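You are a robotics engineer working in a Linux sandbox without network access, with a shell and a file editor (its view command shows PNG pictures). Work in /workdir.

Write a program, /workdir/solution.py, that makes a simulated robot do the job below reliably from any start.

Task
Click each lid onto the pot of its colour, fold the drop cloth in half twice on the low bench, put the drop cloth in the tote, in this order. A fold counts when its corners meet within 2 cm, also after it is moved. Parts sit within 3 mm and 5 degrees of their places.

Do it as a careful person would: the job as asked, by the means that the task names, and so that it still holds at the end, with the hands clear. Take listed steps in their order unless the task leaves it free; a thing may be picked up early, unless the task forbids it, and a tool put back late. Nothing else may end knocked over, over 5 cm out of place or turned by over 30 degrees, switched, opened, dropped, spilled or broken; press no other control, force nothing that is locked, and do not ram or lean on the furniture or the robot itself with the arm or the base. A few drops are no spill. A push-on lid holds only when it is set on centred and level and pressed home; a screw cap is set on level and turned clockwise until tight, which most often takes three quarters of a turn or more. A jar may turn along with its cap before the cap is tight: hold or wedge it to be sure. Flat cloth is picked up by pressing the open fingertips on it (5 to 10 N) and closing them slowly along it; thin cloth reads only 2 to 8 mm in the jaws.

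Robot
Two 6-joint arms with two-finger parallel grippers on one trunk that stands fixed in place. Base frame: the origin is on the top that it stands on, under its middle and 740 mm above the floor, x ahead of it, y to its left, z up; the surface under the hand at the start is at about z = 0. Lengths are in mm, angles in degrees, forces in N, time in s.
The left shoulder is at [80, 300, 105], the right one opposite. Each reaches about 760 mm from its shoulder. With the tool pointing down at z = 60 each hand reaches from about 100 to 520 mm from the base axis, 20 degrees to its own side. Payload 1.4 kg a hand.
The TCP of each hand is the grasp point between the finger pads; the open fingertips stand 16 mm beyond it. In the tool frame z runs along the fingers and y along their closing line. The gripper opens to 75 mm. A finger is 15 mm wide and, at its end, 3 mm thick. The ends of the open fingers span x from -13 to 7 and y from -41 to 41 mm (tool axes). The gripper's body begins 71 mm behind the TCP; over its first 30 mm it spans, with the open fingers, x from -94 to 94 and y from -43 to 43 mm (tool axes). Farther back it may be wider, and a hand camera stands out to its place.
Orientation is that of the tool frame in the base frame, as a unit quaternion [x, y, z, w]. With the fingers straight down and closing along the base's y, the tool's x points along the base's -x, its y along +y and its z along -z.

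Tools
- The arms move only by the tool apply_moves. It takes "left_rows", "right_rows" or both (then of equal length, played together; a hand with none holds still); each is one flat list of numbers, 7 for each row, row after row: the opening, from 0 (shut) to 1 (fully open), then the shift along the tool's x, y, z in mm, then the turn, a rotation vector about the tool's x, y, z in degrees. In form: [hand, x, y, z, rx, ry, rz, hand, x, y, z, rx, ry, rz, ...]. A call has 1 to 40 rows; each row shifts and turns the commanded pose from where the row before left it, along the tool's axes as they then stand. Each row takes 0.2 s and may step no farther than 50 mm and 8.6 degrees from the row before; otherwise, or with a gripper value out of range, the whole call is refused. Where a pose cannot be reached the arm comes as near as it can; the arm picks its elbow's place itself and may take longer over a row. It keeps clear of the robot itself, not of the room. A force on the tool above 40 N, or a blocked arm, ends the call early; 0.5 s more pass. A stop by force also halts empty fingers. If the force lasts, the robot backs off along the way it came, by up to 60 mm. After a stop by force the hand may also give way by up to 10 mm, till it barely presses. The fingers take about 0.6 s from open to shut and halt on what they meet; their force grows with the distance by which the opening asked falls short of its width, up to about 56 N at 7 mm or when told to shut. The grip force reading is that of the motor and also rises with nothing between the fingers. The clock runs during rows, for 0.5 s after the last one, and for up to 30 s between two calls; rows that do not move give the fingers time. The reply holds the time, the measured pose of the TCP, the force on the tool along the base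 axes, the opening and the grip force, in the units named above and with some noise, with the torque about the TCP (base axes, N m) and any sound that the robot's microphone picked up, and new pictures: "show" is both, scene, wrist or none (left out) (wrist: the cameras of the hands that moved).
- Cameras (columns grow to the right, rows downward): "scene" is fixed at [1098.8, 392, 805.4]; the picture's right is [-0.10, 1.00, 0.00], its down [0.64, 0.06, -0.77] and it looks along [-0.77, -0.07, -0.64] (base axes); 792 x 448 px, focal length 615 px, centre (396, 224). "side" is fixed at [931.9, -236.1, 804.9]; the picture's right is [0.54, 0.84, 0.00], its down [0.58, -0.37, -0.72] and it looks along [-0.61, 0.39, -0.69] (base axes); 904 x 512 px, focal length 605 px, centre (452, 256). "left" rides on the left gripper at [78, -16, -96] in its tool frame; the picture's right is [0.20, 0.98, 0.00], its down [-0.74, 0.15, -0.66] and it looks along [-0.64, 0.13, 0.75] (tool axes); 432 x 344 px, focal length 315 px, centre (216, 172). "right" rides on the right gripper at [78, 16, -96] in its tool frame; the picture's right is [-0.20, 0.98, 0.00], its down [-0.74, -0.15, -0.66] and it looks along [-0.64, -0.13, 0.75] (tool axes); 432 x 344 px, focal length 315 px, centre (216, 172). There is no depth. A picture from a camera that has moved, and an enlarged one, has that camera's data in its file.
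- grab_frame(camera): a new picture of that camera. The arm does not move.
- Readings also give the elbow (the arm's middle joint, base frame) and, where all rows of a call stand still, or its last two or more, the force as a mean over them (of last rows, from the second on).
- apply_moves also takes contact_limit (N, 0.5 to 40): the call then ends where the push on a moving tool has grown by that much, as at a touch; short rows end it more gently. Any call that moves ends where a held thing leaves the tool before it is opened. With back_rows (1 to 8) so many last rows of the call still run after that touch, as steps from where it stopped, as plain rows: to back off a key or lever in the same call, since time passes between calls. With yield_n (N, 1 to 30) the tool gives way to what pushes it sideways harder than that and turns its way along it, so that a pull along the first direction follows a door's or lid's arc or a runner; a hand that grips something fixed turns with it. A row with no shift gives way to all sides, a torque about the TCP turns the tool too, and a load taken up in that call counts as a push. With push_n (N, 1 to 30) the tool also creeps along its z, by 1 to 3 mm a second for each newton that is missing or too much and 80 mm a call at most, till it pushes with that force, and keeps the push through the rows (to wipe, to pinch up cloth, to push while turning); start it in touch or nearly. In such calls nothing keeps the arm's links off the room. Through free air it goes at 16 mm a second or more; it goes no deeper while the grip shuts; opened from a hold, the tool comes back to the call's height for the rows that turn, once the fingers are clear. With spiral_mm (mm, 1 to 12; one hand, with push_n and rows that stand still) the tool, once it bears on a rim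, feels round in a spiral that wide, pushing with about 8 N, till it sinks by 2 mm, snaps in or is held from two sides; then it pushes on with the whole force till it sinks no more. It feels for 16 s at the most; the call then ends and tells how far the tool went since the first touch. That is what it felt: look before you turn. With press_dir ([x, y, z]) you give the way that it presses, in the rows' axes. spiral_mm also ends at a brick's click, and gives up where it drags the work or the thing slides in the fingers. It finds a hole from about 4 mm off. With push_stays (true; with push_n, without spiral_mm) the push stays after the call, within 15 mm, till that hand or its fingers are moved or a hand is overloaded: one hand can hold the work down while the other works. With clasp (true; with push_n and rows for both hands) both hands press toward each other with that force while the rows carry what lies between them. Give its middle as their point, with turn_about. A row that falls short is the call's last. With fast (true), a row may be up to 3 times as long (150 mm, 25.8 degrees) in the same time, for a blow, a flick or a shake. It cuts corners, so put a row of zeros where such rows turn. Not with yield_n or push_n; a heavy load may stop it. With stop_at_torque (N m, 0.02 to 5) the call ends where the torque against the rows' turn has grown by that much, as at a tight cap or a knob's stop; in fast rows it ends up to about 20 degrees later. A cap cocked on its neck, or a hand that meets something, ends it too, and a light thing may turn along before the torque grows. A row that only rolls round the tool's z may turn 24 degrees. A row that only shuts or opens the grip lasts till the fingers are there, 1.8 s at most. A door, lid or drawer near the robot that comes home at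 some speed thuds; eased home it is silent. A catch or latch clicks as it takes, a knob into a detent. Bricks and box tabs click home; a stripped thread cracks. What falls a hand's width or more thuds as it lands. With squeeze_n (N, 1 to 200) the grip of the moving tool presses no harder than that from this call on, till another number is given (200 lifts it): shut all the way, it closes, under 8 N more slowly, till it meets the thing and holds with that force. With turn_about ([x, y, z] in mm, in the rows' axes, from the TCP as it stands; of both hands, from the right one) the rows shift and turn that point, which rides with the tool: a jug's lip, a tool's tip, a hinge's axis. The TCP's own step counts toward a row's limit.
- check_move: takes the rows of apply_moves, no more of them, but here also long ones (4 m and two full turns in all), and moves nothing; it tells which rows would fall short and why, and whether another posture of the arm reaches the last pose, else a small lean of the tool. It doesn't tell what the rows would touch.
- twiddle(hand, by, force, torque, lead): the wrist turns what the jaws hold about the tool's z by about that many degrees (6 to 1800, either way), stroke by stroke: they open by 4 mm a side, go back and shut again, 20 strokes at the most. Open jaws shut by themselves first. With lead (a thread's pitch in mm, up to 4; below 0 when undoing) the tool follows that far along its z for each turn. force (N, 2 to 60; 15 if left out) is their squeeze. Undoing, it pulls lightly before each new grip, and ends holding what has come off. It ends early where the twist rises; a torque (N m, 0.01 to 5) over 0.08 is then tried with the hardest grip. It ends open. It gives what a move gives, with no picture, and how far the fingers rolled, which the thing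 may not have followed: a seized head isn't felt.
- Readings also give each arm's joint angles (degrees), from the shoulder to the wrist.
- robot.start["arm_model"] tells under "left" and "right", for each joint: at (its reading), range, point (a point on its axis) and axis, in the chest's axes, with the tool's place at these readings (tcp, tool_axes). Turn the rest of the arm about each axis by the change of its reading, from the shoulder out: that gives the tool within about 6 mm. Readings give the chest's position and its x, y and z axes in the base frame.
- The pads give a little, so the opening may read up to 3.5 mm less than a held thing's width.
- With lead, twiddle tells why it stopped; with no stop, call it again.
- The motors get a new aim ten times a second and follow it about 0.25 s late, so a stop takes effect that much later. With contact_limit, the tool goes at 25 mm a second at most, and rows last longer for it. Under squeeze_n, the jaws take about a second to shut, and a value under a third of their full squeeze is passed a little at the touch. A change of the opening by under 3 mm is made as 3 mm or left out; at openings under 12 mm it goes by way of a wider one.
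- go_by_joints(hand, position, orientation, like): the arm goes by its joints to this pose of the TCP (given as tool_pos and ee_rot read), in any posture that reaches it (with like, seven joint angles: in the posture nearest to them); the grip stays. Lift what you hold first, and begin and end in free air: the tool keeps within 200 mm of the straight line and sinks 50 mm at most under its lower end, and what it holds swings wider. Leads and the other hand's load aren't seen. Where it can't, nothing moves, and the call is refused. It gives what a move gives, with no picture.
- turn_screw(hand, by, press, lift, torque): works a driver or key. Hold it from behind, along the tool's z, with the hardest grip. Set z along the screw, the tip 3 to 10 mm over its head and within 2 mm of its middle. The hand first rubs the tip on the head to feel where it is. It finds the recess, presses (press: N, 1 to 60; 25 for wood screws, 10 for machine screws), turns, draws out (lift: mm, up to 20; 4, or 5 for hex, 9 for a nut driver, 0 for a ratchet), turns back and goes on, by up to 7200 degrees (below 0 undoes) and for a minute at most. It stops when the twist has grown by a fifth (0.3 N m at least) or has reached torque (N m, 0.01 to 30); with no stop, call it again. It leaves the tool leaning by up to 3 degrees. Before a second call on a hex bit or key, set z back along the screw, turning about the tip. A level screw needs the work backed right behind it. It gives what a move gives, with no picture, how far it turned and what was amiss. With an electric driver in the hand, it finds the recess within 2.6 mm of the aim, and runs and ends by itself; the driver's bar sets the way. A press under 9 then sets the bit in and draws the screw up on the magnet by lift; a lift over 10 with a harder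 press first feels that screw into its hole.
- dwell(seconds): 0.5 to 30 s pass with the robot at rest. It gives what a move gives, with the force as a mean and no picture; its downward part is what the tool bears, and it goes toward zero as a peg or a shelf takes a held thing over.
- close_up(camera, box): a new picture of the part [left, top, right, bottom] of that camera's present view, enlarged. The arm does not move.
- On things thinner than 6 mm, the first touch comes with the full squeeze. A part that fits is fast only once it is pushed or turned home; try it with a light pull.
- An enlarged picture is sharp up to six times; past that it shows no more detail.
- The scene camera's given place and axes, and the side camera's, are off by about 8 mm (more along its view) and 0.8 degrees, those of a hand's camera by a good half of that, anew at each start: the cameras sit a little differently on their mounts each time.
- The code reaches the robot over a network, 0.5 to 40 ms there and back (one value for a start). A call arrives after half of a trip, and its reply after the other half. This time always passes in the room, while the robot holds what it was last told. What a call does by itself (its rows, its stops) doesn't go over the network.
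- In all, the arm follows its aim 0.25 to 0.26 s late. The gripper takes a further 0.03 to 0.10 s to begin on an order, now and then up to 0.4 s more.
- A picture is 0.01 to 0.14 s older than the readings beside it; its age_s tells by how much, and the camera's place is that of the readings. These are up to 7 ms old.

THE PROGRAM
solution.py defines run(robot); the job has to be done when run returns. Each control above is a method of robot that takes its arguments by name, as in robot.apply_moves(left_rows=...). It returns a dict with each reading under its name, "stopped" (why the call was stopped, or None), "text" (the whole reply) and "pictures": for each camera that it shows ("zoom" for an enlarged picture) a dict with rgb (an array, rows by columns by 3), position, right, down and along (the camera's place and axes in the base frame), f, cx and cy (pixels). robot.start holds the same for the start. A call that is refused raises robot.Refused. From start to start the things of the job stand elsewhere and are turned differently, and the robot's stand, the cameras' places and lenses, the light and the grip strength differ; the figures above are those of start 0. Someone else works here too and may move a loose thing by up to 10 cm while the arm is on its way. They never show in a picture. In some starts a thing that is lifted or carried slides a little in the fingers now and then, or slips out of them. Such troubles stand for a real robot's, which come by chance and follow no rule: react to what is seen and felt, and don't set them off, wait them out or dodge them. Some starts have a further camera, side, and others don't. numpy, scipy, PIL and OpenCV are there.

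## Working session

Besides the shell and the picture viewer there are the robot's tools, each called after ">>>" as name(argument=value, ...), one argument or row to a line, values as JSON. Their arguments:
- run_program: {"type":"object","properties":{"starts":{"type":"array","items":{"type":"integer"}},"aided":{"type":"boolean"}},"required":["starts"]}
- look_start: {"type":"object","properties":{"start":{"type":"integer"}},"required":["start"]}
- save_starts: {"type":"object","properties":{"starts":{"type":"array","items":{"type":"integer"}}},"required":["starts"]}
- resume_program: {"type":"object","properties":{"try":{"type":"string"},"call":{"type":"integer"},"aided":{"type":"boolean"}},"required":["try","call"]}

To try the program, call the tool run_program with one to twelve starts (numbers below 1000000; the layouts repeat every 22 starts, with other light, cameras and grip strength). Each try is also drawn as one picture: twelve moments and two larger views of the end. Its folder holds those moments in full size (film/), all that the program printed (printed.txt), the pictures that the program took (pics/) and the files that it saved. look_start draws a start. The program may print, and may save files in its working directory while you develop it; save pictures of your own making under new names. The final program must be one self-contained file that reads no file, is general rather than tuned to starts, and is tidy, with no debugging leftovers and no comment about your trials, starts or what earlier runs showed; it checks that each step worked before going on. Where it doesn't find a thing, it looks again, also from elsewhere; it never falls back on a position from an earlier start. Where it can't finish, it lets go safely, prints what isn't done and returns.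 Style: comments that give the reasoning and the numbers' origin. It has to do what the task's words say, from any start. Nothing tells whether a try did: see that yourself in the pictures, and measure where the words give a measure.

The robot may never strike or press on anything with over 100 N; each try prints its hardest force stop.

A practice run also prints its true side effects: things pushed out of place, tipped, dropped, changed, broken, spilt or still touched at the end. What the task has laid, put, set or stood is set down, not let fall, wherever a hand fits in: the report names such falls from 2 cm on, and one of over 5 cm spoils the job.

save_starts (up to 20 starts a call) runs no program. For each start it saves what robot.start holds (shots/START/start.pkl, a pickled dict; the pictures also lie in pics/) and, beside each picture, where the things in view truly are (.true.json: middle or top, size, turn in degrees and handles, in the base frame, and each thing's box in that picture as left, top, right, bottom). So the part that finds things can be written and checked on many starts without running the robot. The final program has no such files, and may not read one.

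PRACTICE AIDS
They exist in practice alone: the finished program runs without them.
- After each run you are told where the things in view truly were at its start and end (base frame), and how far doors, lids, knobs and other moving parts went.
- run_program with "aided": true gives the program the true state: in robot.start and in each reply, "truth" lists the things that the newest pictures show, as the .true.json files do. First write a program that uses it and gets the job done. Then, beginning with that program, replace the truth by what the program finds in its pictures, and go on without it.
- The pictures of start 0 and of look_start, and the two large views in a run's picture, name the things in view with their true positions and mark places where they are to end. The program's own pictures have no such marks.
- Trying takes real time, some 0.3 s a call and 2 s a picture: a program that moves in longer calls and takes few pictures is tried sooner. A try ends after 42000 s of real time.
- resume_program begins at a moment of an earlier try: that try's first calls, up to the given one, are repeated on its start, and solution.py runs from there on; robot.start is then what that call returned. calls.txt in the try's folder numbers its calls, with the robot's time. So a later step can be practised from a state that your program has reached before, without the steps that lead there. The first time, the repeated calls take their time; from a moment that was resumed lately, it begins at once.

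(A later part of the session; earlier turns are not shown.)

```bash
cd /workdir && cat src/i_fold.py
```

```text
# ----------------------------------------------------------------------------
# Folding: the cloth hangs by one edge, its lower half is dragged onto the bench,
# and the hands come back over it to the lower edge.
# ----------------------------------------------------------------------------

HALF_LONG = LONG / 2 - 4  # the bend takes up a little
# A hanging edge digs in and rolls under, unless it is dragged for about 100 mm while it barely
# bears on the bench. The hands' way for that: ahead of where the edge comes to lie, and up from
# where it just touches.
DRAG_WAY = ((-85, 8), (115, -52))
# For the second fold the hands lift the far side and so drag the near one toward them, to about
# this far from where the far side lay. There the far hand reaches it.
DRAGGED = 190.0


def fit_edge(charts, frame, width):
    """The frame near this one whose open edge and sides part cloth from wood best, or None."""
    ahead, across, skew = grid(np.arange(-100, 171, 5), np.arange(-70, 71, 5), np.arange(-32, 33, 2) * DEG)
    frames = Frames(frame(ahead, width / 2 + across), frame.yaw + skew, frame.side)
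    frames.origin = frames(0, -width / 2)
    if not charts:
        return None
    # 1 is cloth, -1 wood, 0 unseen.
    evidence = np.clip(sum(2 * chart.cloth - chart.seen for chart in charts), -1, 1)
    pairs = [((7, at), (-7, at)) for at in np.linspace(10, width - 10, 20)]
    pairs += [((at, side + way), (at, side - way)) for at in np.linspace(10, 100, 7)
              for side, way in ((0, 7), (width, -7))]
    fits = sum(np.maximum(np.minimum(charts[0].at(evidence, frames(*inner)),
                                     -charts[0].at(evidence, frames(*outer))), 0) for inner, outer in pairs)
    fits -= np.abs(across) / 60  # with no side in view, the cloth is where it was meant to be
    near = fits > fits.max() - 1
    note('fit', fits.max(), near.sum(), frames.origin[near].mean(0), frames.origin[near].std(0), frames.yaw[near].mean() / DEG)
    if fits.max() < 8:
        return None
    return Frames(frames.origin[near].mean(0), frames.yaw[near].mean(), frame.side)


class Folder(Spreader):
    # A frame's origin is the far hand's corner of an edge; the rest of the cloth lies ahead.

    def inward(self, arm, frame):
        """The bisector of the edge's corner on this arm's side."""
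        return frame.yaw + (1 if arm is self.far else -1) * frame.side * np.pi / 4

    def corner_of(self, arm, frame, width):
        return Corner(frame(0, width * (arm is self.near)), self.inward(arm, frame))

    def frame_of(self, corners):
        """The frame whose edge runs between these two corners, and that edge's length."""
        far, near, side = corners[self.far].place, corners[self.near].place, self.near.side
        return Frames(at_height(far, 0), heading(near - far) - side * np.pi / 2, side), norm(near - far)

    def side_of(self, frame):
        """The frame of the far side of the cloth that is folded once."""
        return Frames(frame(HALF_LONG), frame.yaw + frame.side * np.pi / 2, frame.side)

    def fence(self, arm, frame, span):
        """The way from this hand to the other one on an edge."""
        return frame(0, span if arm is self.far else -span) - frame(0)

    def strain_at_corner(self, arm, frames, width, pinch, **options):
        corner = self.corner_of(arm, frames, width)
        return self.strain_at_bench(arm, pinch.place(corner), corner.inward + pinch.yaw, spread=15,
                                    opening=pinch.opening, alone=True, **options)[0]

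    def strain_at_edge(self, frames):
        return sum(self.strain_at_corner(arm, frames, SHORT, nip(1, frames.side), both_ways=True,
                                         fence=self.fence(arm, frames, SHORT - 20)) for arm in self.arms)

    def strain_at_end(self, frames):
        """At the end of the second fold the far arm is stretched and its wrist wound up, and the
        near arm is cramped."""
        side = self.side_of(frames)
        far, near = ((side(DRAGGED - 17, across) - arm.base)[..., :2]
                     for arm, across in ((self.far, 17), (self.near, HALF_LONG - 17)))
        roll = np.abs(wrap(heading(far) - frames.yaw + frames.side * np.pi / 4)) / DEG
        return (shortfall(-norm(far), -600, -750) / 8 + shortfall(norm(near), 260, 195) / 8
                + shortfall(-roll, -100, -150) / 4)

    def strain_of_both_folds(self, frames):
        side = self.side_of(frames)
        return self.strain_at_edge(frames) + self.strain_at_end(frames) + sum(
            self.strain_at_corner(arm, side, HALF_LONG, nip(2, -side.side)) for arm in self.arms)

    def plan_fold(self):
        """The frame in which the cloth's lower edge is to lie."""
        def lying(f):
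            rooms = [np.min([self.room(f(ahead, across)) for across in np.linspace(0, SHORT, 4)], 0)
                     for ahead in (DRAG_WAY[0][0], -10, LONG / 4, LONG / 2)]
            return ((shortfall(rooms[0], 30, -5) + sum(shortfall(room, 50, 25) for room in rooms[1:])) / 5
                    + self.strain_at_end(f))

        def holding(f):
            return sum(self.strain_aloft(arm, f(ahead, across, up))
                       for arm, across in ((self.far, 22), (self.near, SHORT - 22))
                       for ahead, up in ((DRAG_WAY[0][0], LONG - 20), (0.54 * LONG, 0.45 * LONG)))

        def folding(f):
            return sum(self.strain_of_both_folds(Frames(f(ahead), f.yaw, f.side))
                       for ahead in (-10, 15)) / 2 - self.strain_at_end(f)

        return cheapest(self.frames(np.arange(-45, 46, 5), 10), lying, holding, folding)

    def carry_edge(self, frame, width, span, stops, sags=(0, 0), **options):
        """Takes the held edge through these places (ahead, up); each hand lower by its sag."""
        ways = {arm: [frame(ahead, (width + side * span) / 2, up - sag) for ahead, up in stops]
                for arm, side, sag in zip((self.far, self.near), (-1, 1), sags)}
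        self.carry(ways, **options)

    def look_back(self, arm, frame, width):
        """The hand turns about its fingertips till its camera sees the lower edge."""
        yaw, lean, swing = grid(np.arange(60, 151, 10), np.arange(-30, 46, 10), np.arange(-45, 46, 10))
        inward = np.sign(self.inward(arm, frame) - frame.yaw)
        tools = tool_axes(frame.yaw + inward * yaw * DEG, lean * DEG, swing * DEG)
        q, mount = arm.for_tip(arm.tip, tools), self.mounts[arm]
        edge = frame(*grid(np.array([-40, 20, 80]), np.linspace(-30, width + 30, 9)))
        seen = (edge - arm.tip) @ tools @ mount.tool.T + mount.tcp + mount.tool @ TIP
        # The shut fingers hide a wedge below their tips.
        across, down = np.moveaxis(mount.pixel(seen) - mount.pixel(mount.tcp + mount.tool @ TIP), -1, 0)
        share = (mount.shows(seen, 8) & (np.abs(across) > 0.6 * down + 15)).mean(1)
        cost = (30 * (1 - share) + yaw / 30 + np.hypot(lean, swing) / 20
                + shortfall(arm.room_in_joints(q) / DEG, 12, 5)
                + shortfall(self.gap_between(arm, q), 40, 20) / 4)
        best = cost.argmin()
        note('look back', arm.name, cost[best], share[best], yaw[best], lean[best], swing[best])
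        if np.isfinite(cost[best]) and share[best] > 0.15:
            _, axes = pose_line(arm.pose, (arm.pose[0], tools[best]))
            path = arm.for_tip(arm.tip, axes)
            self.follow({arm: path if arm.room_in_joints(path).min() > 0 else joint_line(arm.q, q[best])})
            return self.hand_shot(arm)
        return None

    def lay_lower_half(self, frame, width, span, hang, sags, wishes):
        """Gives the frame in which the lower edge has come to lie, if it shows."""
        (back, high), (ahead, low) = DRAG_WAY
        self.carry_edge(frame, width, span, [(back, hang + 30)], sags, wishes=wishes, speed=180,
                        rest=2, ease=GENTLY)
        see(self, 'hang')
        self.carry_edge(frame, width, span, [(back + 3, hang + high), (ahead, hang + low),
                                             (0.55 * hang, 0.5 * hang)], sags, speed=130)
        shots = [self.look_back(arm, frame, width) for arm in (self.far, self.near)]
        charts = [self.chart(shot, frame(50, width / 2), width / 2 + 130, 2.5) for shot in shots if shot]
        see(self, 'half')
        return fit_edge(charts, frame, width)

    def left_behind(self, arm, corner):
        """Raises a pinch, inward so that it draws at nothing, and looks whether a lower layer
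        still lies there."""
        inward = along(corner.inward)
        self.carry({arm: [arm.tip + 30 * (UP + inward)]}, speed=80)
        chart = self.chart(self.hand_shot(arm), corner.place, 70, 1.0)
        offsets, eye = chart.places - corner.place, chart.shot.place
        wedge = offsets @ inward > np.abs(offsets @ np.cross(UP, inward)) - 8
        # Lines of sight that pass the fingertips on their outer side meet no held cloth.
        passing = chart.places + (eye - chart.places) * arm.tip[2] / eye[2]
        wedge &= (passing - arm.tip) @ inward < -8
        note('behind', chart.cloth[wedge].sum(), 'of', chart.seen[wedge].sum())
        return chart.cloth[wedge].sum() > 40

    def take_stack(self, arm, corner, pinch, layered=False, **options):
        """Pinches all the layers at a corner that lies about there. Gives the corner as seen."""
        for _ in range(5):
            tool, chart = self.approach(arm, corner, pinch, **options)
            seen = chart.stack(corner, 40)
            if not seen:
                self.set_jaws({arm: JAW})
                shot = self.look_at(arm, corner.place, corner.inward, self.drapes(50))
                corner = shot and self.chart(shot, corner.place, 170).stack(corner, 105) or corner
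            elif norm(seen.place - corner.place) > 25:
                corner = seen
            elif self.close_on(arm, seen, pinch, tool):
                if not (layered and self.left_behind(arm, seen)):
                    return seen
                self.set_down_on({arm: seen})
                corner = seen
        raise Trouble("a corner of the cloth is not to be had")

    def find_lower_corners(self, frame, width, span):
        """The hands creep back toward the lower edge till their cameras have its corners."""
        found = {}
        for ahead, up in ((60, 38), (35, 25), (15, 25)):
            self.carry_edge(frame, width, span, [(ahead, up)], speed=80)
            for arm in self.arms:
                expected = self.corner_of(arm, frame, width)
                chart = self.chart(self.hand_shot(arm), expected.place, 90, 0.75)
                corners = [c for c in chart.corners(expected.place, 55, expected.inward, 24 * DEG)
                           if c.square and c.flat]
                note('lower', arm.name, expected.place, corners)
                if corners:
                    found[arm] = corners[0]
            if len(found) == 2:
                break
        return found

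    def span_of(self, width):
        """The hands' distance when they hold an edge of this width."""
        return width - sum(arm.hold.inset[0] for arm in self.arms)

    def double_over(self, frame, width, strain, both_ways=False):
        """Brings the held edge over the lower one. Gives that one's corners, if they lie flat
        and where the strain of what follows is low."""
        arms, span, hang = (self.far, self.near), self.span_of(width), LONG - 11
        wishes = {arm: self.plan_touch(arm, frame(25, (width + side * span) / 2),
                                       self.inward(arm, frame) + arm.hold.yaw, alone=True, both_ways=both_ways,
                                       fence=self.fence(arm, frame, span))
                  for arm, side in zip(arms, (-1, 1))}
        aimed, lower, least = frame, {}, strain(frame)[0]
        sags = np.zeros(2)  # how much lower each hand must go
        for attempt in range(7):
            if self.near.tip[2] < 300:
                self.carry_edge(aimed, width, span - 15, [(60, 120), (130, 0.75 * hang), (20, hang + 30)],
                                wishes=wishes, speed=180)
            laid = self.lay_lower_half(aimed, width, span, hang, sags, wishes)
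            if not laid:
                continue
            if max(norm(laid(0, at) - frame(0, at)) for at in (0, width)) < 50 + 10 * attempt:
                # Held cloth hangs straight down, so the hands must stay lower than they are
                # ahead, or the bend rolls too far.
                self.carry_edge(laid, width, span, [(0.5 * hang, 0.43 * hang), (0.3 * hang, 0.22 * hang)],
                                speed=130)
                lower = self.find_lower_corners(laid, width, span)
                if len(lower) == 2:
                    laid = self.frame_of(lower)[0]
                    note('strain', strain(laid)[0], 'planned', least)
                    if strain(laid)[0] < least + 10 * (1 + attempt):
                        return lower
            # A side that hangs short touches late, and so lands too far ahead.
            ahead, across = np.transpose([frame.measure(laid(0, at)) - [0, at] for at in (0, width)])
            note('laid', ahead, across, 'sags', sags)
            # It lands 2 mm farther back for each mm of sag, and a tilt swings it sideways.
            change = np.clip(sags + 0.45 * ahead, -45, 85) - sags
            sags = sags + change
            aimed = Frames(aimed(0, -across.mean() - 1.5 * (change[0] - change[1])), frame.yaw, frame.side)
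        # A hold that is twisted after all folds its side of the cloth over.
        for arm in arms:
            arm.hold.fit &= arm in lower
        return None

    def change_ends(self, lower):
        """The hands put their worn holds down and nip the lower corners. Gives their distance."""
        frame, width = self.frame_of(lower)
        self.carry_edge(frame, width, self.span_of(width), [(130, 80), (145, 30)], speed=130)
        self.let_go(self.arms)
        see(self, 'put')
        taken = {arm: self.take_stack(arm, lower[arm], nip(1, frame.side), spread=15, both_ways=True,
                                      fence=self.fence(arm, frame, width - 20))
                 for arm in (self.far, self.near)}
        for arm in self.arms:
            arm.hold.neat = arm.hold.fit = True
        see(self, 'nipped')
        return self.frame_of(taken)[1]

    def set_down_on(self, lower):
        """Lets the held corners go onto these."""
        tips = {arm: c.place + turn(2, c.inward) @ arm.hold.inset + 7 * UP for arm, c in lower.items()}
        self.carry({arm: [tip + 6 * UP, tip + 2 * UP] for arm, tip in tips.items()}, speed=50, rest=1)
        for arm, tip in tips.items():
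            self.settle(arm, tip, 2, 3)
            note('placed', arm.name, arm.tip - tip, 'yaw off', wrap(yaw_of(arm.pose[1]) - lower[arm].inward - arm.hold.yaw) / DEG, 'inset', arm.hold.inset, 'lower', lower[arm])
        see(self, 'placed')
        self.let_go(list(lower), 45)

    def fold_once(self):
        """Gives the two pairs of open corners."""
        frame = self.plan_fold()
        for _ in range(3):
            self.take_short_edge()
            save(self, 'short')
            lower = self.double_over(frame, SHORT, self.strain_at_edge, both_ways=True)
            if lower:
                width = self.change_ends(lower)
                save(self, 'nipped', width=width, frame=frame)
                lower = self.double_over(frame, width, self.strain_of_both_folds)
            if lower:
                break
        else:
            raise Trouble("the cloth's lower edge does not lie flat")
        self.set_down_on(lower)
        see(self, 'folded')
        for arm, corner in lower.items():
            top = self.chart(self.hand_shot(arm), corner.place, 100, 0.75).top_corner(corner)
            note('gap', arm.name, 'top at', top, 'lower', corner.place)
        self.carry({arm: [at_height(arm.tip, 110)] for arm in self.arms})
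        save(self, 'once', lower=lower)
        return lower

    # -- the second fold ------------------------------------------------------

    def upright(self, arm, tip, yaw, last, beside=None, fence=None):
        """The posture for the fingertips at this place and about this yaw that tilts the hand
        least, and keeps off the other arm's posture or behind a fence."""
        off, tilt, way = grid(np.arange(-45, 46, 15), np.arange(0, 61, 6), np.arange(0, 360, 20))
        tools = (from_rotvec(np.cross(along(way * DEG), UP) * tilt[:, None] * DEG)
                 @ tool_axes(yaw + off * DEG))
        # Out of reach, the hand stays short of the place.
        for short in (0, 15, 30, 45, 60):
            q = arm.for_tip(tip - short * unit(at_height(tip - arm.base, 0)), tools)
            cost = (np.abs(off) / 5 + tilt / 8 + shortfall(arm.room_in_joints(q) / DEG, 14, 5) / 2
                    + np.nan_to_num(norm(q - last)) / (30 * DEG))
            if fence is not None:
                cost += shortfall(norm(fence) - self.bulge(arm, tools, fence, 10), 90, 40) / 8
            good = np.isfinite(cost)
            q, cost = q[good], cost[good]
            if good.any():
                cost += shortfall(self.clearance(arm, q, 30, touch=30), 20, 5) / 3
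                if beside is not None:
                    cost += shortfall(self.gap_between(arm, q, beside), 35, 5) / 3
            if np.isfinite(cost).any():
                return q[cost.argmin()]
        raise Trouble(f"the {arm.name} hand finds no room over the cloth")

    def turn_over(self, side, stops, speed=100):
        """Takes the held side through its stops: the far and the near hand's places, and how much
        of the turn is done. A nip stays untwisted if its hand makes a quarter turn on the way."""
        far, near = self.far, self.near
        postures = {arm: [arm.q] for arm in (far, near)}
        for far_tip, near_tip, turned in stops:
            yaws = {arm: self.inward(arm, side) + 2 * turned * (side.yaw - self.inward(arm, side))
                    - side.side * np.pi / 2 for arm in postures}
            postures[far].append(self.upright(far, far_tip, yaws[far], postures[far][-1],
                                              fence=near_tip - far_tip))
            postures[near].append(self.upright(near, near_tip, yaws[near], postures[near][-1],
                                               beside=postures[far][-1]))
        paths = {arm: through(postures[arm], 10) for arm in postures}
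        note('turn', stops[-1], 'gap', self.gap_between(far, paths[far], paths[near]).min(), [np.arccos(-a.forward(paths[a][9::10])[1][:, 2, 2]) / DEG for a in paths])
        if not self.follow(paths, speed, rest=1):
            raise Trouble(f"the cloth was not carried through: {self.stop}")

    def turn_side(self, side, width, stops):
        """The same for stops ahead of the side, up and turned, with a little slack."""
        self.turn_over(side, [(side(ahead, 23, up), side(ahead, width - 23, up), turned)
                              for ahead, up, turned in stops])

    def take_side(self, side):
        """Nips the far side's two corners: the open ones first, since the other pinch draws at
        the cloth and could part them."""
        far, near, pinch = self.far, self.near, nip(2, -side.side)
        self.among(self.drapes(50), lambda: self.park(side(0, HALF_LONG)[None], [far]))
        corners = {arm: self.corner_of(arm, side, HALF_LONG) for arm in self.arms}
        corners[near] = self.take_stack(near, corners[near], pinch, layered=True, spread=15)
        place = pinch.place(corners[far])
        tool = self.plan_touch(far, place, corners[far].inward + pinch.yaw, spread=15,
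                               opening=pinch.opening, alone=True)
        aside = self.upright(near, near.tip, yaw_of(near.pose[1]), near.q,
                             beside=far.for_tip(place + 20 * UP, tool))
        self.follow({near: joint_line(near.q, aside)}, 80)
        corners[far] = self.take_stack(far, corners[far], pinch, spread=15)
        return corners

    def find_stacks(self, side, width):
        """The hands creep on till their cameras have the lower side's corners."""
        edge, found = Frames(side(DRAGGED), side.yaw + np.pi, -side.side), {}
        for back, up, turned in ((100, 62, 0.85), (70, 38, 1), (50, 28, 1)):
            self.turn_side(Frames(edge.origin, side.yaw, side.side), width, [(-back, up, turned)])
            for arm in self.arms:
                expected = self.corner_of(arm, edge, width)
                seen = self.chart(self.hand_shot(arm), expected.place, 110, 1.0).stack(expected, 45)
                if seen:
                    found[arm] = seen
            if found:
                edge.origin = edge.origin + np.mean([
                    corner.place - self.corner_of(arm, edge, width).place for arm, corner in found.items()], 0)
            see(self, 'creep')
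        return {arm: found.get(arm) or self.corner_of(arm, edge, width) for arm in self.arms}

    def fold_again(self, lower):
        far, near = self.far, self.near
        frame, length = self.frame_of(lower)
        corners = self.take_side(self.side_of(frame))
        side, width = self.frame_of(corners)
        see(self, 'side %d' % width)
        self.turn_side(side, width, [(35, 45, 0), (0, 110, 0.1), (-30, length - 160, 0.25)])
        see(self, 'dragged')
        self.turn_side(side, width, [(DRAGGED - 150, 115, 0.55)])
        return self.end_fold(side, width)

    def end_fold(self, side, width):
        far, near = self.far, self.near
        lower = self.find_stacks(side, width)
        tips = {arm: c.place + arm.hold.inset[0] * along(c.inward) + 11 * UP for arm, c in lower.items()}
        # The open corners matter most, so the far hand gives way if the side is too short. It
        # also stays 10 mm back: a top half that overhangs would keep the fingers off the lower.
        apart = tips[far] - 10 * along(side.yaw) - tips[near]
        tips[far] = tips[near] + unit(apart) * min(norm(apart), width - 30)
        self.turn_over(side, [(tips[far] + 3 * UP, tips[near] + 3 * UP, 1)], 50)
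        for arm, tip in tips.items():
            self.settle(arm, tip, 2, 3)
            note('placed', arm.name, arm.tip - tip, 'yaw off', wrap(yaw_of(arm.pose[1]) - lower[arm].inward) / DEG, 'level', np.arcsin(arm.pose[1][2, 1]) / DEG)
        see(self, 'placed')
        self.lift_off(self.arms)
        for arm in self.arms:
            keep(self, self.hand_shot(arm), 'folded')
        see(self, 'folded')
        save(self, 'twice', lower=lower)
        return lower

    def lift_off(self, arms):
        """Opens the jaws just enough for the cloth to drop out, and draws the hands straight up."""
        self.set_jaws({arm: 20 for arm in arms}, 2)
        for arm in arms:
            arm.hold = None
            arm.wish = arm.pose[1]
        self.carry({arm: [arm.tip + 45 * UP] for arm in arms}, speed=80)
        self.set_jaws({arm: 45 for arm in arms})
```

```bash
cd /workdir && cat src/j_stow.py src/z_run.py
```

```text
# ----------------------------------------------------------------------------
# Stowing: only one arm reaches into the tote. Hung from one hand the layers would fan out,
# so the hand drags the cloth over the rim, where friction keeps them together.
# ----------------------------------------------------------------------------

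# The fingertips' ways in the tote's axes: along its length, toward its far wall, and up. They are
# low, or the side corners would hang and tuck under. The last legs swing the cloth round, till its
# long side lies along the tote's. Led by the fold's end, the open corners run 150 mm to the side
# and must still cross the near wall; led by the centre, they trail and need a wider swing.
WAY_BY_FOLD_END = ((-5, -150, 80), (3, -80, 72), (18, 0, 55), (55, 62, 35), (118, 78, 25))
WAY_BY_CENTRE = ((-45, -145, 82), (-45, -60, 74), (-25, 66, 52), (45, 80, 36), (118, 80, 26))
HITCH = 180.0  # dragged by a corner, the cloth turns like a trailer of this length


class Stower(Folder):
    def plan_drag(self, arm, stops, trail):
        """Postures for these stops. The hand turns along with the cloth, which at first trails
        at this heading."""
        tail, tip, postures = arm.tip + HITCH * along(trail), arm.tip, [arm.q]
        for stop in stops:
            for tip in np.linspace(tip, stop, 10):
                tail = tip + HITCH * unit(at_height(tail - tip, 0))
            postures.append(self.upright(arm, stop, heading(tail - tip) + arm.hold.yaw, postures[-1]))
        return postures

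    def cloth_on_rim(self):
        """How long a part of the tote's rim shows its colour to no fixed camera."""
        tote, middle = self.tote, Tote.HALF - Tote.WALL / 2
        turning = np.array([(1, 1), (-1, 1), (-1, -1), (1, -1), (1, 1)]) * middle
        rim = tote.place + np.c_[through(turning, 25), np.full(100, Tote.HEIGHT)] @ tote.axes.T
        seen, blue = np.zeros((2, 100), bool)
        for shot in self.fixed_shots(box_corners(tote.place + 30 * UP, [220, 200, 30])):
            keep(self, shot, 'rim')
            near = rim[:, None] + np.vstack([4 * RING[::12], 9 * RING[::12], -8 * UP])
            seen |= shot.sees(rim)
            blue |= shot.sees(rim) & (shot.sample(shot.scores["blue"], near).max(1) > 0.4)
        note('rim', seen.sum(), np.flatnonzero(seen & ~blue))
        return (seen & ~blue).mean() * 4 * middle.sum()

    def draw_in(self, lower):
        """Presses on the cloth and slides it along its diagonal toward the robot."""
        arm, (frame, width) = self.near, self.frame_of(lower)
        way = unit(frame(-SHORT / 2, width) - frame(0))
        place = frame(-SHORT / 2, width) - 75 * way
        tool = self.plan_touch(arm, place, heading(place - arm.base), opening=40)
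        self.set_jaws({arm: 40})
        self.among(self.drapes(35), lambda: self.travel(arm, arm.for_tip(place + 42 * UP, tool)))
        # The arm gives 3 mm to the newton, so this presses with about 6 N and lags by 25 mm.
        stops = place + np.array([[0], [120], [100]]) * way + np.array([[-12], [-12], [60]]) * UP
        for stop in stops:
            self.straight(arm, stop - tool @ TIP, tool, speed=60, rest=1)
            note('slide', arm.tip, self.reply[arm.name + '_force'])
        self.among(self.drapes(50), lambda: self.park(frame(0)[None], [arm]))
        return {arm: Corner(corner.place + 95 * way, corner.inward) for arm, corner in lower.items()}

    def plan_stow(self, lower):
        """Of the two closed corners, the one that points at the tote leads: a pinch there need
        not get every layer, since the folds join them. Gives it, its pinch and the hand's stops."""
        tote, (frame, width) = self.tote, self.frame_of(lower)
        if along(frame.yaw) @ (tote.place - frame(0)) > 0:
            corner, pinch, way = lower[self.far], scoop(26, np.pi), WAY_BY_FOLD_END
        else:
            corner = Corner(frame(-SHORT / 2), self.inward(self.far, frame))
            pinch, way = scoop(20, np.pi), WAY_BY_CENTRE
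        signs = np.sign([tote.axes[:, 0] @ (frame(0) - frame(0, width)),
                         tote.axes[:, 1] @ (tote.place - corner.place), 1])
        stops = at_height(tote.place, 0) + way * signs @ tote.axes.T
        # The first pull keeps within 60 degrees of the corner's own way, or it would fold it over.
        off = np.clip(wrap(heading(stops[0] - corner.place) - corner.inward - np.pi), -60 * DEG, 60 * DEG)
        first = pinch.place(corner) - 50 * along(corner.inward + off)
        first[2] = np.clip(120 - self.room(first), 25, 85)
        return corner, pinch, [first, *stops]

    def stow(self, lower):
        """Whether the cloth has come to lie within the tote's walls."""
        self.look_for_tote()
        tote = self.tote
        arm = min(self.arms, key=lambda arm: norm(arm.base - tote.place))
        corner, pinch, stops = self.plan_stow(lower)
        # The corner may lie 20 mm farther out than it seems.
        if self.strain_at_bench(arm, pinch.place(corner) + 20 * unit(corner.place - arm.base),
                                corner.inward + np.pi, spread=20, alone=True)[0] > 25:
            corner, pinch, stops = self.plan_stow(self.draw_in(lower))
        corner = self.take_stack(arm, corner, pinch, layered=True, spread=20)
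        see(self, 'scooped')
        postures = self.plan_drag(arm, stops, corner.inward)
        for k in range(1, len(postures)):
            path = through(postures[k - 1:k + 1], 12)
            note('clear', self.clearance(arm, path, touch=30).min())
            if not self.follow({arm: path}, 90, rest=1):
                raise Trouble(f"the cloth was not carried through: {self.stop}")
            see(self, 'stow %d' % k)
        # Raising the hand draws the cloth's tail in.
        for up in (100, 130):
            if self.cloth_on_rim() > 25:
                high = self.upright(arm, at_height(arm.tip, up), yaw_of(arm.pose[1]), arm.q)
                self.follow({arm: through([arm.q, high, arm.q], 12)}, 90, rest=1)
                see(self, 'drawn')
        self.lift_off([arm])
        self.carry({arm: [at_height(arm.tip - 30 * unit(at_height(arm.tip - arm.base, 0)), 130)]})
        self.among(self.drapes(70), lambda: self.park(square_round(tote.place, 150, 100, 30), [arm]))
        see(self, 'stowed')
        return self.cloth_on_rim() <= 25


# ----------------------------------------------------------------------------
# The job
# ----------------------------------------------------------------------------

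PATIENCE = 1700.0  # s on the robot's clock, after which the cloth gets no new attempt


def put_cloth_away(worker):
    """Gives what could not be done. After a setback the cloth is taken up as it lies."""
    for attempt in itertools.count(1):
        try:
            if not any(arm.hold for arm in worker.arms):
                worker.look_for_tote()
            inside = worker.stow(worker.fold_again(worker.fold_once()))
            return [] if inside else ["the cloth hangs over the tote's rim"]
        except Trouble as trouble:
            note('TROUBLE', trouble)
            see(worker, 'trouble')
            worker.regroup()
            if worker.reply["clock"] > PATIENCE or attempt > 25:
                for arm in worker.arms:
                    if arm.hold:
                        worker.put_down(arm)
                return [f"the cloth is not folded and stowed: {trouble}"]


def run(robot):
    worker = Stower(robot)
    worker.survey()
    undone = worker.fit_lids()
    save(worker, 'lids')
    undone += put_cloth_away(worker)
    print("Not done: " + "; ".join(undone) if undone else "Done.")
```

```bash
cd /workdir && cat exp/util.py mk.sh full.sh cl.sh build.py sub.py; ls exp dev; cat exp/lab_turn.py
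```

```text
def V(*a): return np.array(a,float)
def truth_corners(m): return np.array([t for t in m.robot.truth if t['name']=='drop cloth'][0]['own_corners'])
def see(m,text):
    if not m.robot.truth: return note('##',text,'t=%.0f'%m.reply['clock'])
    t=[]
    for s in m.fixed_shots():
        keep(m,s,text);t=[t for t in m.robot.truth if t['name']=='drop cloth'] or t
    if not t: note('##',text,'not in view');return
    c=np.array(t[0]['own_corners'])
    note('##',text,'t=%.0f'%m.reply['clock'],c.astype(int).tolist(),'sides',norm(c-np.roll(c,-1,0)).astype(int),[(a.name[0],int(norm(c-a.tip).argmin()),int(norm(c-a.tip).min()),a.opening,'F' if a.hold.fit else 'N' if a.hold.neat else 'r') for a in m.arms if a.hold])
cd /workdir; cat exp/util.py - > exp/_x.py; python3 build.py exp/_x.py
cd /workdir; sed 's/^def run(robot)/def main(robot)/' src/z_run.py | sh mk.sh
cd /workdir; (sed -n '1,/^def run/p' src/z_run.py | sed '$d' | sed "s/^PATIENCE = [0-9.]*/PATIENCE = ${1:-800}/"; cat <<'E'
def main(robot):
    m = Stower(robot)
    m.survey()
    save(m, 'lids')
    print(put_cloth_away(m))
E
) | sh mk.sh
import sys,glob,re
src=''.join(open(f).read() for f in sorted(glob.glob('/workdir/src/[a-y]_*.py')))
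open('/workdir/dev/lib.py','w').write(src+'\ndef note(*a): print(*a)\ndef keep(*a): pass\ndef see(*a): pass\ndef save(*a,**k): pass\n')
if len(sys.argv)>1:
    open('/workdir/solution.py','w').write(src+'\n\n'+open('/workdir/dev/devtools.py').read()+'\n\n'+open(sys.argv[1]).read())
else:
    src+=open(glob.glob('/workdir/src/z_*.py')[0]).read()
    open('/workdir/solution.py','w').write(re.sub(r'(?m)^ *(note|keep|see|save)\(.*\n','',src))
def sub(path,old,new,count=1):
    path='/workdir/src/'+path if '/' not in path else path
    s=open(path).read(); assert old in s,(path,old); open(path,'w').write(s.replace(old,new,count))
def between(path,start,end,new):
    path='/workdir/src/'+path if '/' not in path else path
    s=open(path).read(); a=s.index(start); b=s.index(end,a) if end else len(s); open(path,'w').write(s[:a]+new+s[b:])
dev:
__pycache__
an1.py
an10.py
an11.py
an2.py
an3.py
an4.py
an5.py
an6.py
an7.py
an8.py
an9.py
at.py
cam.py
cd.pkl
cd.py
cm.py
cn.py
cn_079_start16.pkl
cn_079_start2.pkl
crop.py
cs.pkl
cs.py
cv.py
d1.py
d2.py
d3.py
d4.py
d5.py
dbg.py
devtools.py
folds.pkl
gr.py
hc.py
kept.py
kin.py
ks.py
land.py
lay.py
layouts.pkl
lib.py
lw.py
ly.py
mv.py
nt.sh
ov.sh
pics.py
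pinches.py
pk.py
pl.py
pl10.py
pl11.py
pl2.py
pl3.py
pl4.py
pl5.py
pl6.py
pl7.py
pl8.py
pl9.py
pnp.pkl
pots0.py
pt.py
replay.py
rob.py
rp.py
sh1.py
t1.py
tc.py
tr.py
two.py
v1.py
v2.py
v3.py
v4.py
v5.py
v6.py
zc.py
zf.py
zh.py
zl.py

exp:
_x.py
c0.py
c1.py
cross.py
e1.py
e2.py
e3.py
e4.py
f1.py
f2.py
f3.py
lab_cross.py
lab_drag.py
lab_flip.py
lab_pinch.py
lab_stow.py
lab_sweep.py
lab_turn.py
lab_twist.py
lab_way.py
sol020.py
util.py
def trial(m,arm,ks,corner,inner,outer,tilt,force=7,high=11,sweep=0):
    w=along(corner.inward);R=turn(2,corner.inward);opening=inner-outer
    opts=[]
    for s in (-1,1):
        c,t=m.strain_at_bench(arm,corner.place+70*w,corner.inward+s*np.pi/2,spread=0,opening=opening);opts.append((c[0],s,t[0]))
    c,s,tool=min(opts,key=lambda o:o[0])
    tool=from_rotvec(np.cross(w,UP)*tilt*DEG)@tool
    m.set_jaws({arm:41},2)
    m.among(m.drapes(25),lambda:m.travel(arm,arm.for_tip(corner.place+15*w+42*UP,tool)))
    seen=m.chart(m.hand_shot(arm),corner.place,80,.75).stack(corner,40) or corner
    w=along(seen.inward);place=seen.place+(inner+outer)/2*w+2*UP*(outer>0)
    m.set_jaws({arm:opening},2);out=[(truth_corners(m)[list(ks)]-seen.place)@R]
    def rec(tag,ref=None,s=1):
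        keep(m,m.hand_shot(arm),'%d/%d %s'%(inner,outer,tag));out.append((truth_corners(m)[list(ks)]-(arm.tip if ref is None else ref))@R*[s,1,1])
    m.squeeze_on(arm,place,tool,force);o=arm.opening;rec('shut');start=at_height(arm.tip,0)
    m.carry({arm:[start+25*w+45*UP,start+70*w+60*UP]},speed=80);rec('up')
    end=start+150*w+high*UP
    m.carry({arm:[start+125*w+30*UP,end+2*UP]},speed=60,rest=1);m.settle(arm,end,2,3);rec('placed');tip=at_height(arm.tip,0)
    m.set_jaws({arm:24},2)
    if sweep: m.carry({arm:[arm.tip+sweep*w]},speed=40)
    m.carry({arm:[arm.tip+45*UP]},speed=80);m.set_jaws({arm:45});rec('rel',tip)
    m.carry({arm:[at_height(arm.tip,110)]})
    note('LAB',ks,(inner,outer,tilt,force,high,sweep),'o',o,*[str(x.round().astype(int).tolist()).replace(',','') for x in out])
def lab(robot,*ps):
    m=load(robot,'061_start4',Stower,'once');m.take(robot.start)
    m.among(m.drapes(50),lambda:m.park(m.lower[m.far].place[None],[m.far]))
    for ks,arm,p in zip(((1,2),(0,3)),(m.far,m.near),ps): trial(m,m.near,ks,m.lower[arm],*p)
```

```bash
cd /workdir && cat src/d_survey.py; df -h /workdir | tail -1; du -sh runs
```

```text
# ----------------------------------------------------------------------------
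# The survey: finding pots, lids and tote, and calibrating on them
# ----------------------------------------------------------------------------

# Where things may stand: the part of the low bench that an arm can reach.
BENCH_X, BENCH_Y = np.arange(60, 760, 6.0), np.arange(-900, 1000, 6.0)
FINGER_END = np.array([4.7, 1.7, 15.5])  # a finger's outermost point; y from its pad


class Clutter:
    """Stands for whatever has not been found yet; a crumpled cloth is the highest."""

    @staticmethod
    def distance(points):
        return points[..., 2] - 100


class Fingers:
    """The hand as a body in its own picture: it rides on the joints with the camera."""

    def __init__(self, shot):
        self.shot = shot

    @property
    def place(self):
        return self.shot.tcp

    @property
    def axes(self):
        return self.shot.tool

    @property
    def twists(self):
        twists = {unknown: twist.copy() for unknown, twist in self.shot.twists.items()}
        twists[self.shot.arm.errors][:, 12:18] = 0  # the mount moves the camera alone
        return twists


def sight_fingers(shots):
    """Finds the fingertips, which tie the camera to the hand. Over several pictures only
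    the black fingers stay dark."""
    shot = shots[0]
    bright = np.percentile([s.rgb.max(2) for s in shots], 70, axis=0).astype(np.float32)
    points, pixels = [], []
    for side in (-1, 1):
        end = FINGER_END * [1, side, 1] + [0, side * shot.opening / 2, 0]
        root = end - [6, -3 * side, 25]
        guess, behind = shot.pixel(shot.tcp + np.array([end, root]) @ shot.tool.T)
        corner = np.round(guess).astype(int) - 35
        window = cv2.resize(bright[corner[1]:corner[1] + 80, corner[0]:corner[0] + 70], None,
                            fx=4, fy=4)
        dark = window < np.percentile(window, [8, 70]).mean()
        labels = cv2.connectedComponents(dark.astype(np.uint8))[1]
        if dark[-1].any():
            finger = labels == np.bincount(labels[-1][dark[-1]]).argmax()
            inside = (np.argwhere(finger)[:, ::-1] + 0.5) / 4 - 0.5 + corner
            ahead = inside @ unit(guess - behind)
            points.append(end)
            pixels.append(inside[ahead > ahead.max() - 3].mean(0))
    return [Sighting.of_points(shot, Fingers(shot), np.array(points), np.array(pixels), 0.6)
            ] if points else []


def densest(shots, colours, size):
    """The place on the bench round which the pictures show most of all these colours."""
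    x, y = grid(BENCH_X, BENCH_Y)
    places = np.c_[x, y, 0 * x + 30]
    total = 0
    for shot in shots:
        maps = [cv2.GaussianBlur(shot.sample(shot.scores[c], places).reshape(len(BENCH_X), -1) ** 2,
                                 (0, 0), size / 6, borderType=cv2.BORDER_CONSTANT) for c in colours]
        total = total + np.prod(maps, 0) ** (1 / len(colours))
    return at_height(places[total.argmax()], 0)


def square_round(centre, half, step, z):
    x, y = grid(*[np.arange(-half, half + 1, step)] * 2)
    return at_height(centre + np.c_[x, y, x], z)


def quality(sightings):
    """The share of a body's visible outline that lies on an edge of its colour."""
    fitting = visible = 0
    for sighting in sightings:
        tolerance = max(1.2, 1.0 / sighting.shot.mm_per_pixel(sighting.body.place))
        fitting += (np.abs(sighting.misfit()[0]) * sighting.noise < tolerance).sum()
        visible += sighting.visible
    return fitting / max(visible, 20)


def trace(shots, body, known, reach):
    """Fits one body to these pictures, ever more narrowly. Gives the last sightings."""
    for reach in np.geomspace(reach, 1.5, 4):
        seen = [s for s in (match_outline(shot, body, known, reach) for shot in shots) if s]
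        adjust([s for s in seen if s.share > 0.3], [body.pose], 2)
    return seen


def seek(shots, colour, kind, places, known):
    """The likeliest pot or lid of this colour at one of these places, and how sure it is."""
    fit, views = 0.0, 0.0
    for shot in shots:
        taken = shot.hidden.copy()
        for body in known:
            if body.colour == colour:
                parts = body.outline((shot.place - body.place) @ body.axes)
                rim = body.place + np.vstack([part[0] for part in parts]) @ body.axes.T
                pixels = np.clip(shot.pixel(rim), -9000, 9000).astype(np.int32)
                cv2.fillConvexPoly(taken, cv2.convexHull(pixels), 1)
        middles = places + 0.7 * kind.HEIGHT * UP
        free = shot.shows(middles) & (shot.sample(taken, middles) == 0)
        fit, views = fit + free * pattern_fit(shot, colour, kind, places), views + free
    fit /= np.maximum(views, max(1, len(shots) / 3))
    best = None, 0.0
    for _ in range(3):
        place, peak = places[fit.argmax()], fit.max()
        if peak < 0.25:
            break
        body = kind(colour, place, kind.GIVE)
        sure = quality(trace(shots, body, known, 8))
        best = max(best, (body, sure * min(1, peak + 0.45)), key=lambda pair: pair[1])
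        fit[norm(places - place) < 30] = 0
    return best


def seek_tote(shot, around):
    places = square_round(around, 150, 10, 0)
    yaws = np.arange(-90, 90, 6) * DEG
    fits = np.array([pattern_fit(shot, "blue", Tote, places, yaw) for yaw in yaws])
    yaw, place = np.unravel_index(fits.argmax(), fits.shape)
    tote = Tote("blue", places[place], Tote.GIVE, yaws[yaw])
    sightings = lock_on(shot, [tote], [tote.pose], 22)
    share = sightings[0].share if sightings else 0
    return tote, share * min(1, fits.max() + 0.3)


class Surveyor(Mover):
    def __init__(self, robot):
        super().__init__(robot)
        pictures = robot.start["pictures"]
        self.cameras = {name: Unknown(np.repeat([7, 12, 0.6 * DEG], [2, 1, 3]))
                        for name in ("scene", "side") if name in pictures}
        self.wide = {name: FixedShot(pictures[name], errors, ())
                     for name, errors in self.cameras.items()}
        self.mounts = {arm: HandShot(pictures[arm.name], arm, self.other(arm)) for arm in self.arms}
        self.pots, self.lids, self.capped, self.tote = {}, {}, {}, None
        self.board, self.lid_side = None, np.zeros(3)  # about its middle; from pots to lids
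        self.sightings = []

    @property
    def bodies(self):
        return [*self.pots.values(), *self.lids.values(), *self.capped.values(),
                *([self.tote] if self.tote else [])]

    # -- taking pictures ------------------------------------------------------

    def fixed_shots(self, points=None):
        """A picture from each fixed camera, enlarged to these points if any are given."""
        shots = []
        for name, wide in self.wide.items():
            if points is None:
                picture = self.robot.grab_frame(camera=name)["pictures"][name]
            else:
                wide.update()
                pixels = wide.pixel(points)
                low, high = np.maximum(pixels.min(0), 0), np.minimum(pixels.max(0), wide.size)
                if np.any(high - low < 20):
                    continue
                box = [int(v) for v in (*low, *high)]
                picture = self.robot.close_up(camera=name, box=box)["pictures"]["zoom"]
            shots.append(FixedShot(picture, wide.errors, self.arms))
        return shots

    def hand_shot(self, arm):
        """A row at rest lets the arm settle, and gives picture and readings together."""
        self.take(self.robot.apply_moves(**{arm.name + "_rows": [arm.grip] + [0.0] * 6},
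                                         show="wrist"))
        return HandShot(self.reply["pictures"][arm.name], arm, self.other(arm))

    def blocked(self, arm, q, points):
        """The share of the fixed cameras' lines of sight to the points that the arm cuts."""
        centres, radii = arm.bulk(q)
        centres, radii = centres[..., radii > 12, None, :], radii[radii > 12, None]
        cut = []
        for wide in self.wide.values():
            rays = unit(points - wide.place)
            miss = norm(np.cross(centres - wide.place, rays))
            cut.append((miss < radii + 20).any(-2).mean(-1))
        return np.mean(cut, 0)

    def park(self, points, arms=None):
        """Draws the arms in, out of the fixed cameras' way to these points."""
        for arm in arms or self.arms:
            yaws, postures = grid(np.arange(0, 121, 15) * arm.side, np.arange(3))
            bends = np.array([[-32, 12, -10], [-12, -8, -10], [15, -20, -10]])[postures]
            q = arm.true_angles(np.c_[yaws, bends, 0 * yaws, 0 * yaws] * DEG)
            q = np.vstack([arm.q, q[self.is_free(arm, q)]])
            cost = self.blocked(arm, q, points) + 0.012 * norm(q - arm.q)
            cost += (arm.forward(q)[0][:, 2] < 135) | (q[:, 0] * arm.side < -5 * DEG)
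            for k in np.argsort(cost)[:12]:
                if k == 0:
                    break
                path = self.route(arm, q[k])
                if path is not None and self.follow({arm: path}, 260):
                    break

    # -- calibration ----------------------------------------------------------

    def refit(self, rounds=3):
        unknowns = {u: None for s in self.sightings for u in (*s.shot.twists, *s.body.twists)}
        if unknowns:
            adjust(self.sightings, list(unknowns), rounds)

    def align(self, shot, reach, others=()):
        """Lays a new picture on the known things, from up to so many mm off. Gives the
        sightings that fit, and leaves the shot's own pose there."""
        own = shot.play if isinstance(shot, HandShot) else shot.errors
        give, before = own.give, own.value.copy()
        if isinstance(shot, HandShot):
            own.give = np.full(6, max(reach / 25, 0.3) * DEG)
        if reach > 14:
            scale = min(shot.mm_per_pixel(body.place) for body in self.bodies)
            adjust(rough_shift(shot, self.bodies, min(reach / scale, 75)), [own])
        found = lock_on(shot, self.bodies, [own], min(reach, 14), others)
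        own.give = give
        found = [s for s in found if s.share > 0.5]
        if sum(len(s.points) for s in found) < 25:
            own.value[:] = before
            shot.update()
            return []
        return found

    def discover(self, shots, around, span=260):
        """Adds the missing pots and lids that these pictures show."""
        for colour in [colour for colour in HUES if colour not in self.capped]:
            kinds = {kind: known for kind, known in ((Pot, self.pots), (Lid, self.lids))
                     if colour not in known}
            while kinds:
                body, sure = max((seek(shots, colour, kind, square_round(around, span, 5, z),
                                       self.bodies) for kind in kinds for z in kind.LEVELS),
                                 key=lambda pair: pair[1] - 0.002 * abs(pair[0].place[2] - BOARD_TOP)
                                 if pair[0] else 0)
                if sure < 0.6:
                    break
                kinds.pop(type(body))[colour] = body

    def add_shot(self, shot, reach, around):
        found = self.align(shot, reach) if self.bodies else []
        if found or not self.pots:
            self.discover([shot], around)
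            found = [s for s in match_all(shot, self.bodies, 3) if s.share > 0.5]
        self.sightings += found
        self.refit()
        return bool(found)

    def viewpoints(self, arm, targets, count):
        """Postures, as unlike each other as can be, whose camera looks at a target from
        free air. The fingers leave the picture's upper third free."""
        random = np.random.default_rng(len(self.sightings))
        q = random.uniform([-110, -25, -55, -60, -40, -100], [110, 70, 45, -6, 40, 100],
                           (30000, 6)) * DEG
        place, tool = arm.forward(q)
        shot = self.mounts[arm]
        eye = place + tool @ shot.mount[0]
        sight = tool @ (shot.ray(shot.size * [0.5, 0.24]) @ shot.tool)
        chosen = []
        for target in targets:
            way = target - eye
            good = ((unit(way) * sight).sum(1) > np.cos(9 * DEG)) & (place[:, 2] < 300)
            good = np.flatnonzero(good & (way[:, 2] < -0.35 * norm(way)))
            good = good[np.argsort(norm(way[good]))][:250]
            good = good[self.is_free(arm, q[good], 30)]
            if len(good):
                chosen.append(q[good])
        result = [chosen[0][0]] if chosen else []
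        for k in range(1, count if chosen else 0):
            options = chosen[k % len(chosen)]
            apart = norm((options[:, None] - np.array(result)) * [1, 2, 2, 2, 1.5, 0.8]).min(1)
            result.append(options[apart.argmax()])
        return result

    def calibrate(self, arm, board):
        targets = [board + 20 * UP] + ([self.tote.place + 30 * UP] if self.tote else [])
        targets.sort(key=lambda target: norm(target - arm.base))
        targets = [target for target in targets if norm(target - arm.base) < 1200]
        views = self.viewpoints(arm, targets, 10)
        shots = []
        while views:
            # The nearest target first, while the errors are still large; then the shortest way.
            q = views.pop(int(np.argmin([norm(v - arm.q) for v in views])) if shots else 0)
            path = self.route(arm, q)
            if path is None or not self.follow({arm: path}, 260):
                continue
            shot = self.hand_shot(arm)
            if self.add_shot(shot, 70 if len(shots) < 2 else 35, board):
                shots.append(shot)
        if len(shots) < 4:
            raise Trouble(f"the {arm.name} hand's camera finds too little to calibrate on")
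        self.sightings += sight_fingers(shots)
        arm.blur = 2.0

    def rematch(self, shots):
        """Matches the pictures anew, now that they fit together."""
        self.sightings = [s for s in self.sightings
                          if isinstance(s.body, Fingers) or s.shot not in shots]
        for shot in shots:
            self.sightings += [s for s in match_all(shot, self.bodies, 3) if s.share > 0.5]
        self.refit()

    def find_lids(self, shots):
        """One picture cannot tell a lid's height, so they are sought again in all together."""
        self.sightings = [s for s in self.sightings if s.body not in self.lids.values()]
        self.lids = {}
        near = sorted(shots, key=lambda shot: shot.mm_per_pixel(self.board))
        self.discover([shot for shot in near if shot.shows(self.board, -150)][:10], self.board, 320)
        self.rematch(shots)
        for lid in self.lids.values():
            lid.settle()
        self.rematch(shots)
        self.things = self.bodies

    def find_tote(self, around):
        """Whether the fixed cameras show the tote about there."""
        shots = self.fixed_shots(box_corners(around + 30 * UP, [280, 260, 30]))
        found, sure = max((seek_tote(shot, around) for shot in shots), key=lambda pair: pair[1],
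                          default=(None, 0))
        if sure > 0.5:
            self.things = [thing for thing in self.things if thing is not self.tote] + [found]
            self.tote = found
            for shot in shots:
                for reach in (20, 10, 4):
                    seen = match_all(shot, [found], reach)
                    adjust(self.sightings + seen, [found.pose, *self.cameras.values()], 2)
                self.sightings += seen
        note('tote', sure, found and found.place)
        return sure > 0.5

    def survey(self):
        self.things = [Clutter]
        x, y = grid(np.arange(200, 651, 75), np.arange(-600, 851, 75))
        self.park(np.c_[x, y, 0 * x])
        shots = self.fixed_shots()
        board = densest(shots, ("red", "yellow", "green"), 110)
        tote = densest(shots, ("blue",), 90)
        self.park(np.vstack([square_round(board, 160, 40, 20), square_round(tote, 150, 100, 30)]))

        shots = self.fixed_shots(box_corners(board + 30 * UP, [260, 220, 30]))
        for shot in sorted(shots, key=lambda s: s.mm_per_pixel(board) / s.axes[2, 2] ** 2):
            self.add_shot(shot, 45, board)
        if self.pots:
            board = at_height(np.mean([body.place for body in self.bodies], 0), 0)
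        self.board = board
        self.find_tote(tote)
        for arm in sorted(self.arms, key=lambda arm: norm(arm.base - board)):
            self.calibrate(arm, board)
            self.park(square_round(board, 160, 40, 20), [arm])
        self.find_lids(list({s.shot: None for s in self.sightings}))
        if self.pots and self.lids:
            self.lid_side = unit(np.median([lid.place for lid in self.lids.values()], 0)
                                 - np.mean([pot.place for pot in self.pots.values()], 0))

    @property
    def board_pose(self):
        """The board's middle and yaw. The pots stand in a row along it, 36 mm off its middle,
        and the lids lie on the other side."""
        places = at_height([pot.place for pot in self.pots.values()] or [self.board], 0)
        if len(places) < len(HUES):
            return self.board, 0.0
        row = np.linalg.svd(places - places.mean(0))[2][0]
        across = np.cross(UP, row)
        return places.mean(0) + 36 * np.sign(across @ self.lid_side) * across, heading(row)

    def look_again(self, arm):
        """Finds pots and loose lids anew, with the fixed cameras and from four sides with
        this arm's. What the older pictures told of the cameras and arms is kept."""
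        self.things = [Clutter]
        self.park(square_round(self.board, 200, 40, 20))
        shots = self.fixed_shots(box_corners(self.board + 30 * UP, [320, 280, 30]))
        for q in self.viewpoints(arm, [self.board], 4):
            path = self.route(arm, q)
            if path is not None and self.follow({arm: path}, 260):
                shots.append(self.hand_shot(arm))
        self.pots = {}  # the old ones stay in the old pictures; the board may have shifted since
        for colour, lid in self.capped.items():
            self.capped[colour] = Lid(colour, lid.place, [20, 20, 1, DEG, DEG, 1e-4])
            trace(shots, self.capped[colour], [], 12)
        self.find_lids(shots)
/dev/vda        252G   16G   66G  19% /
14G	runs
```

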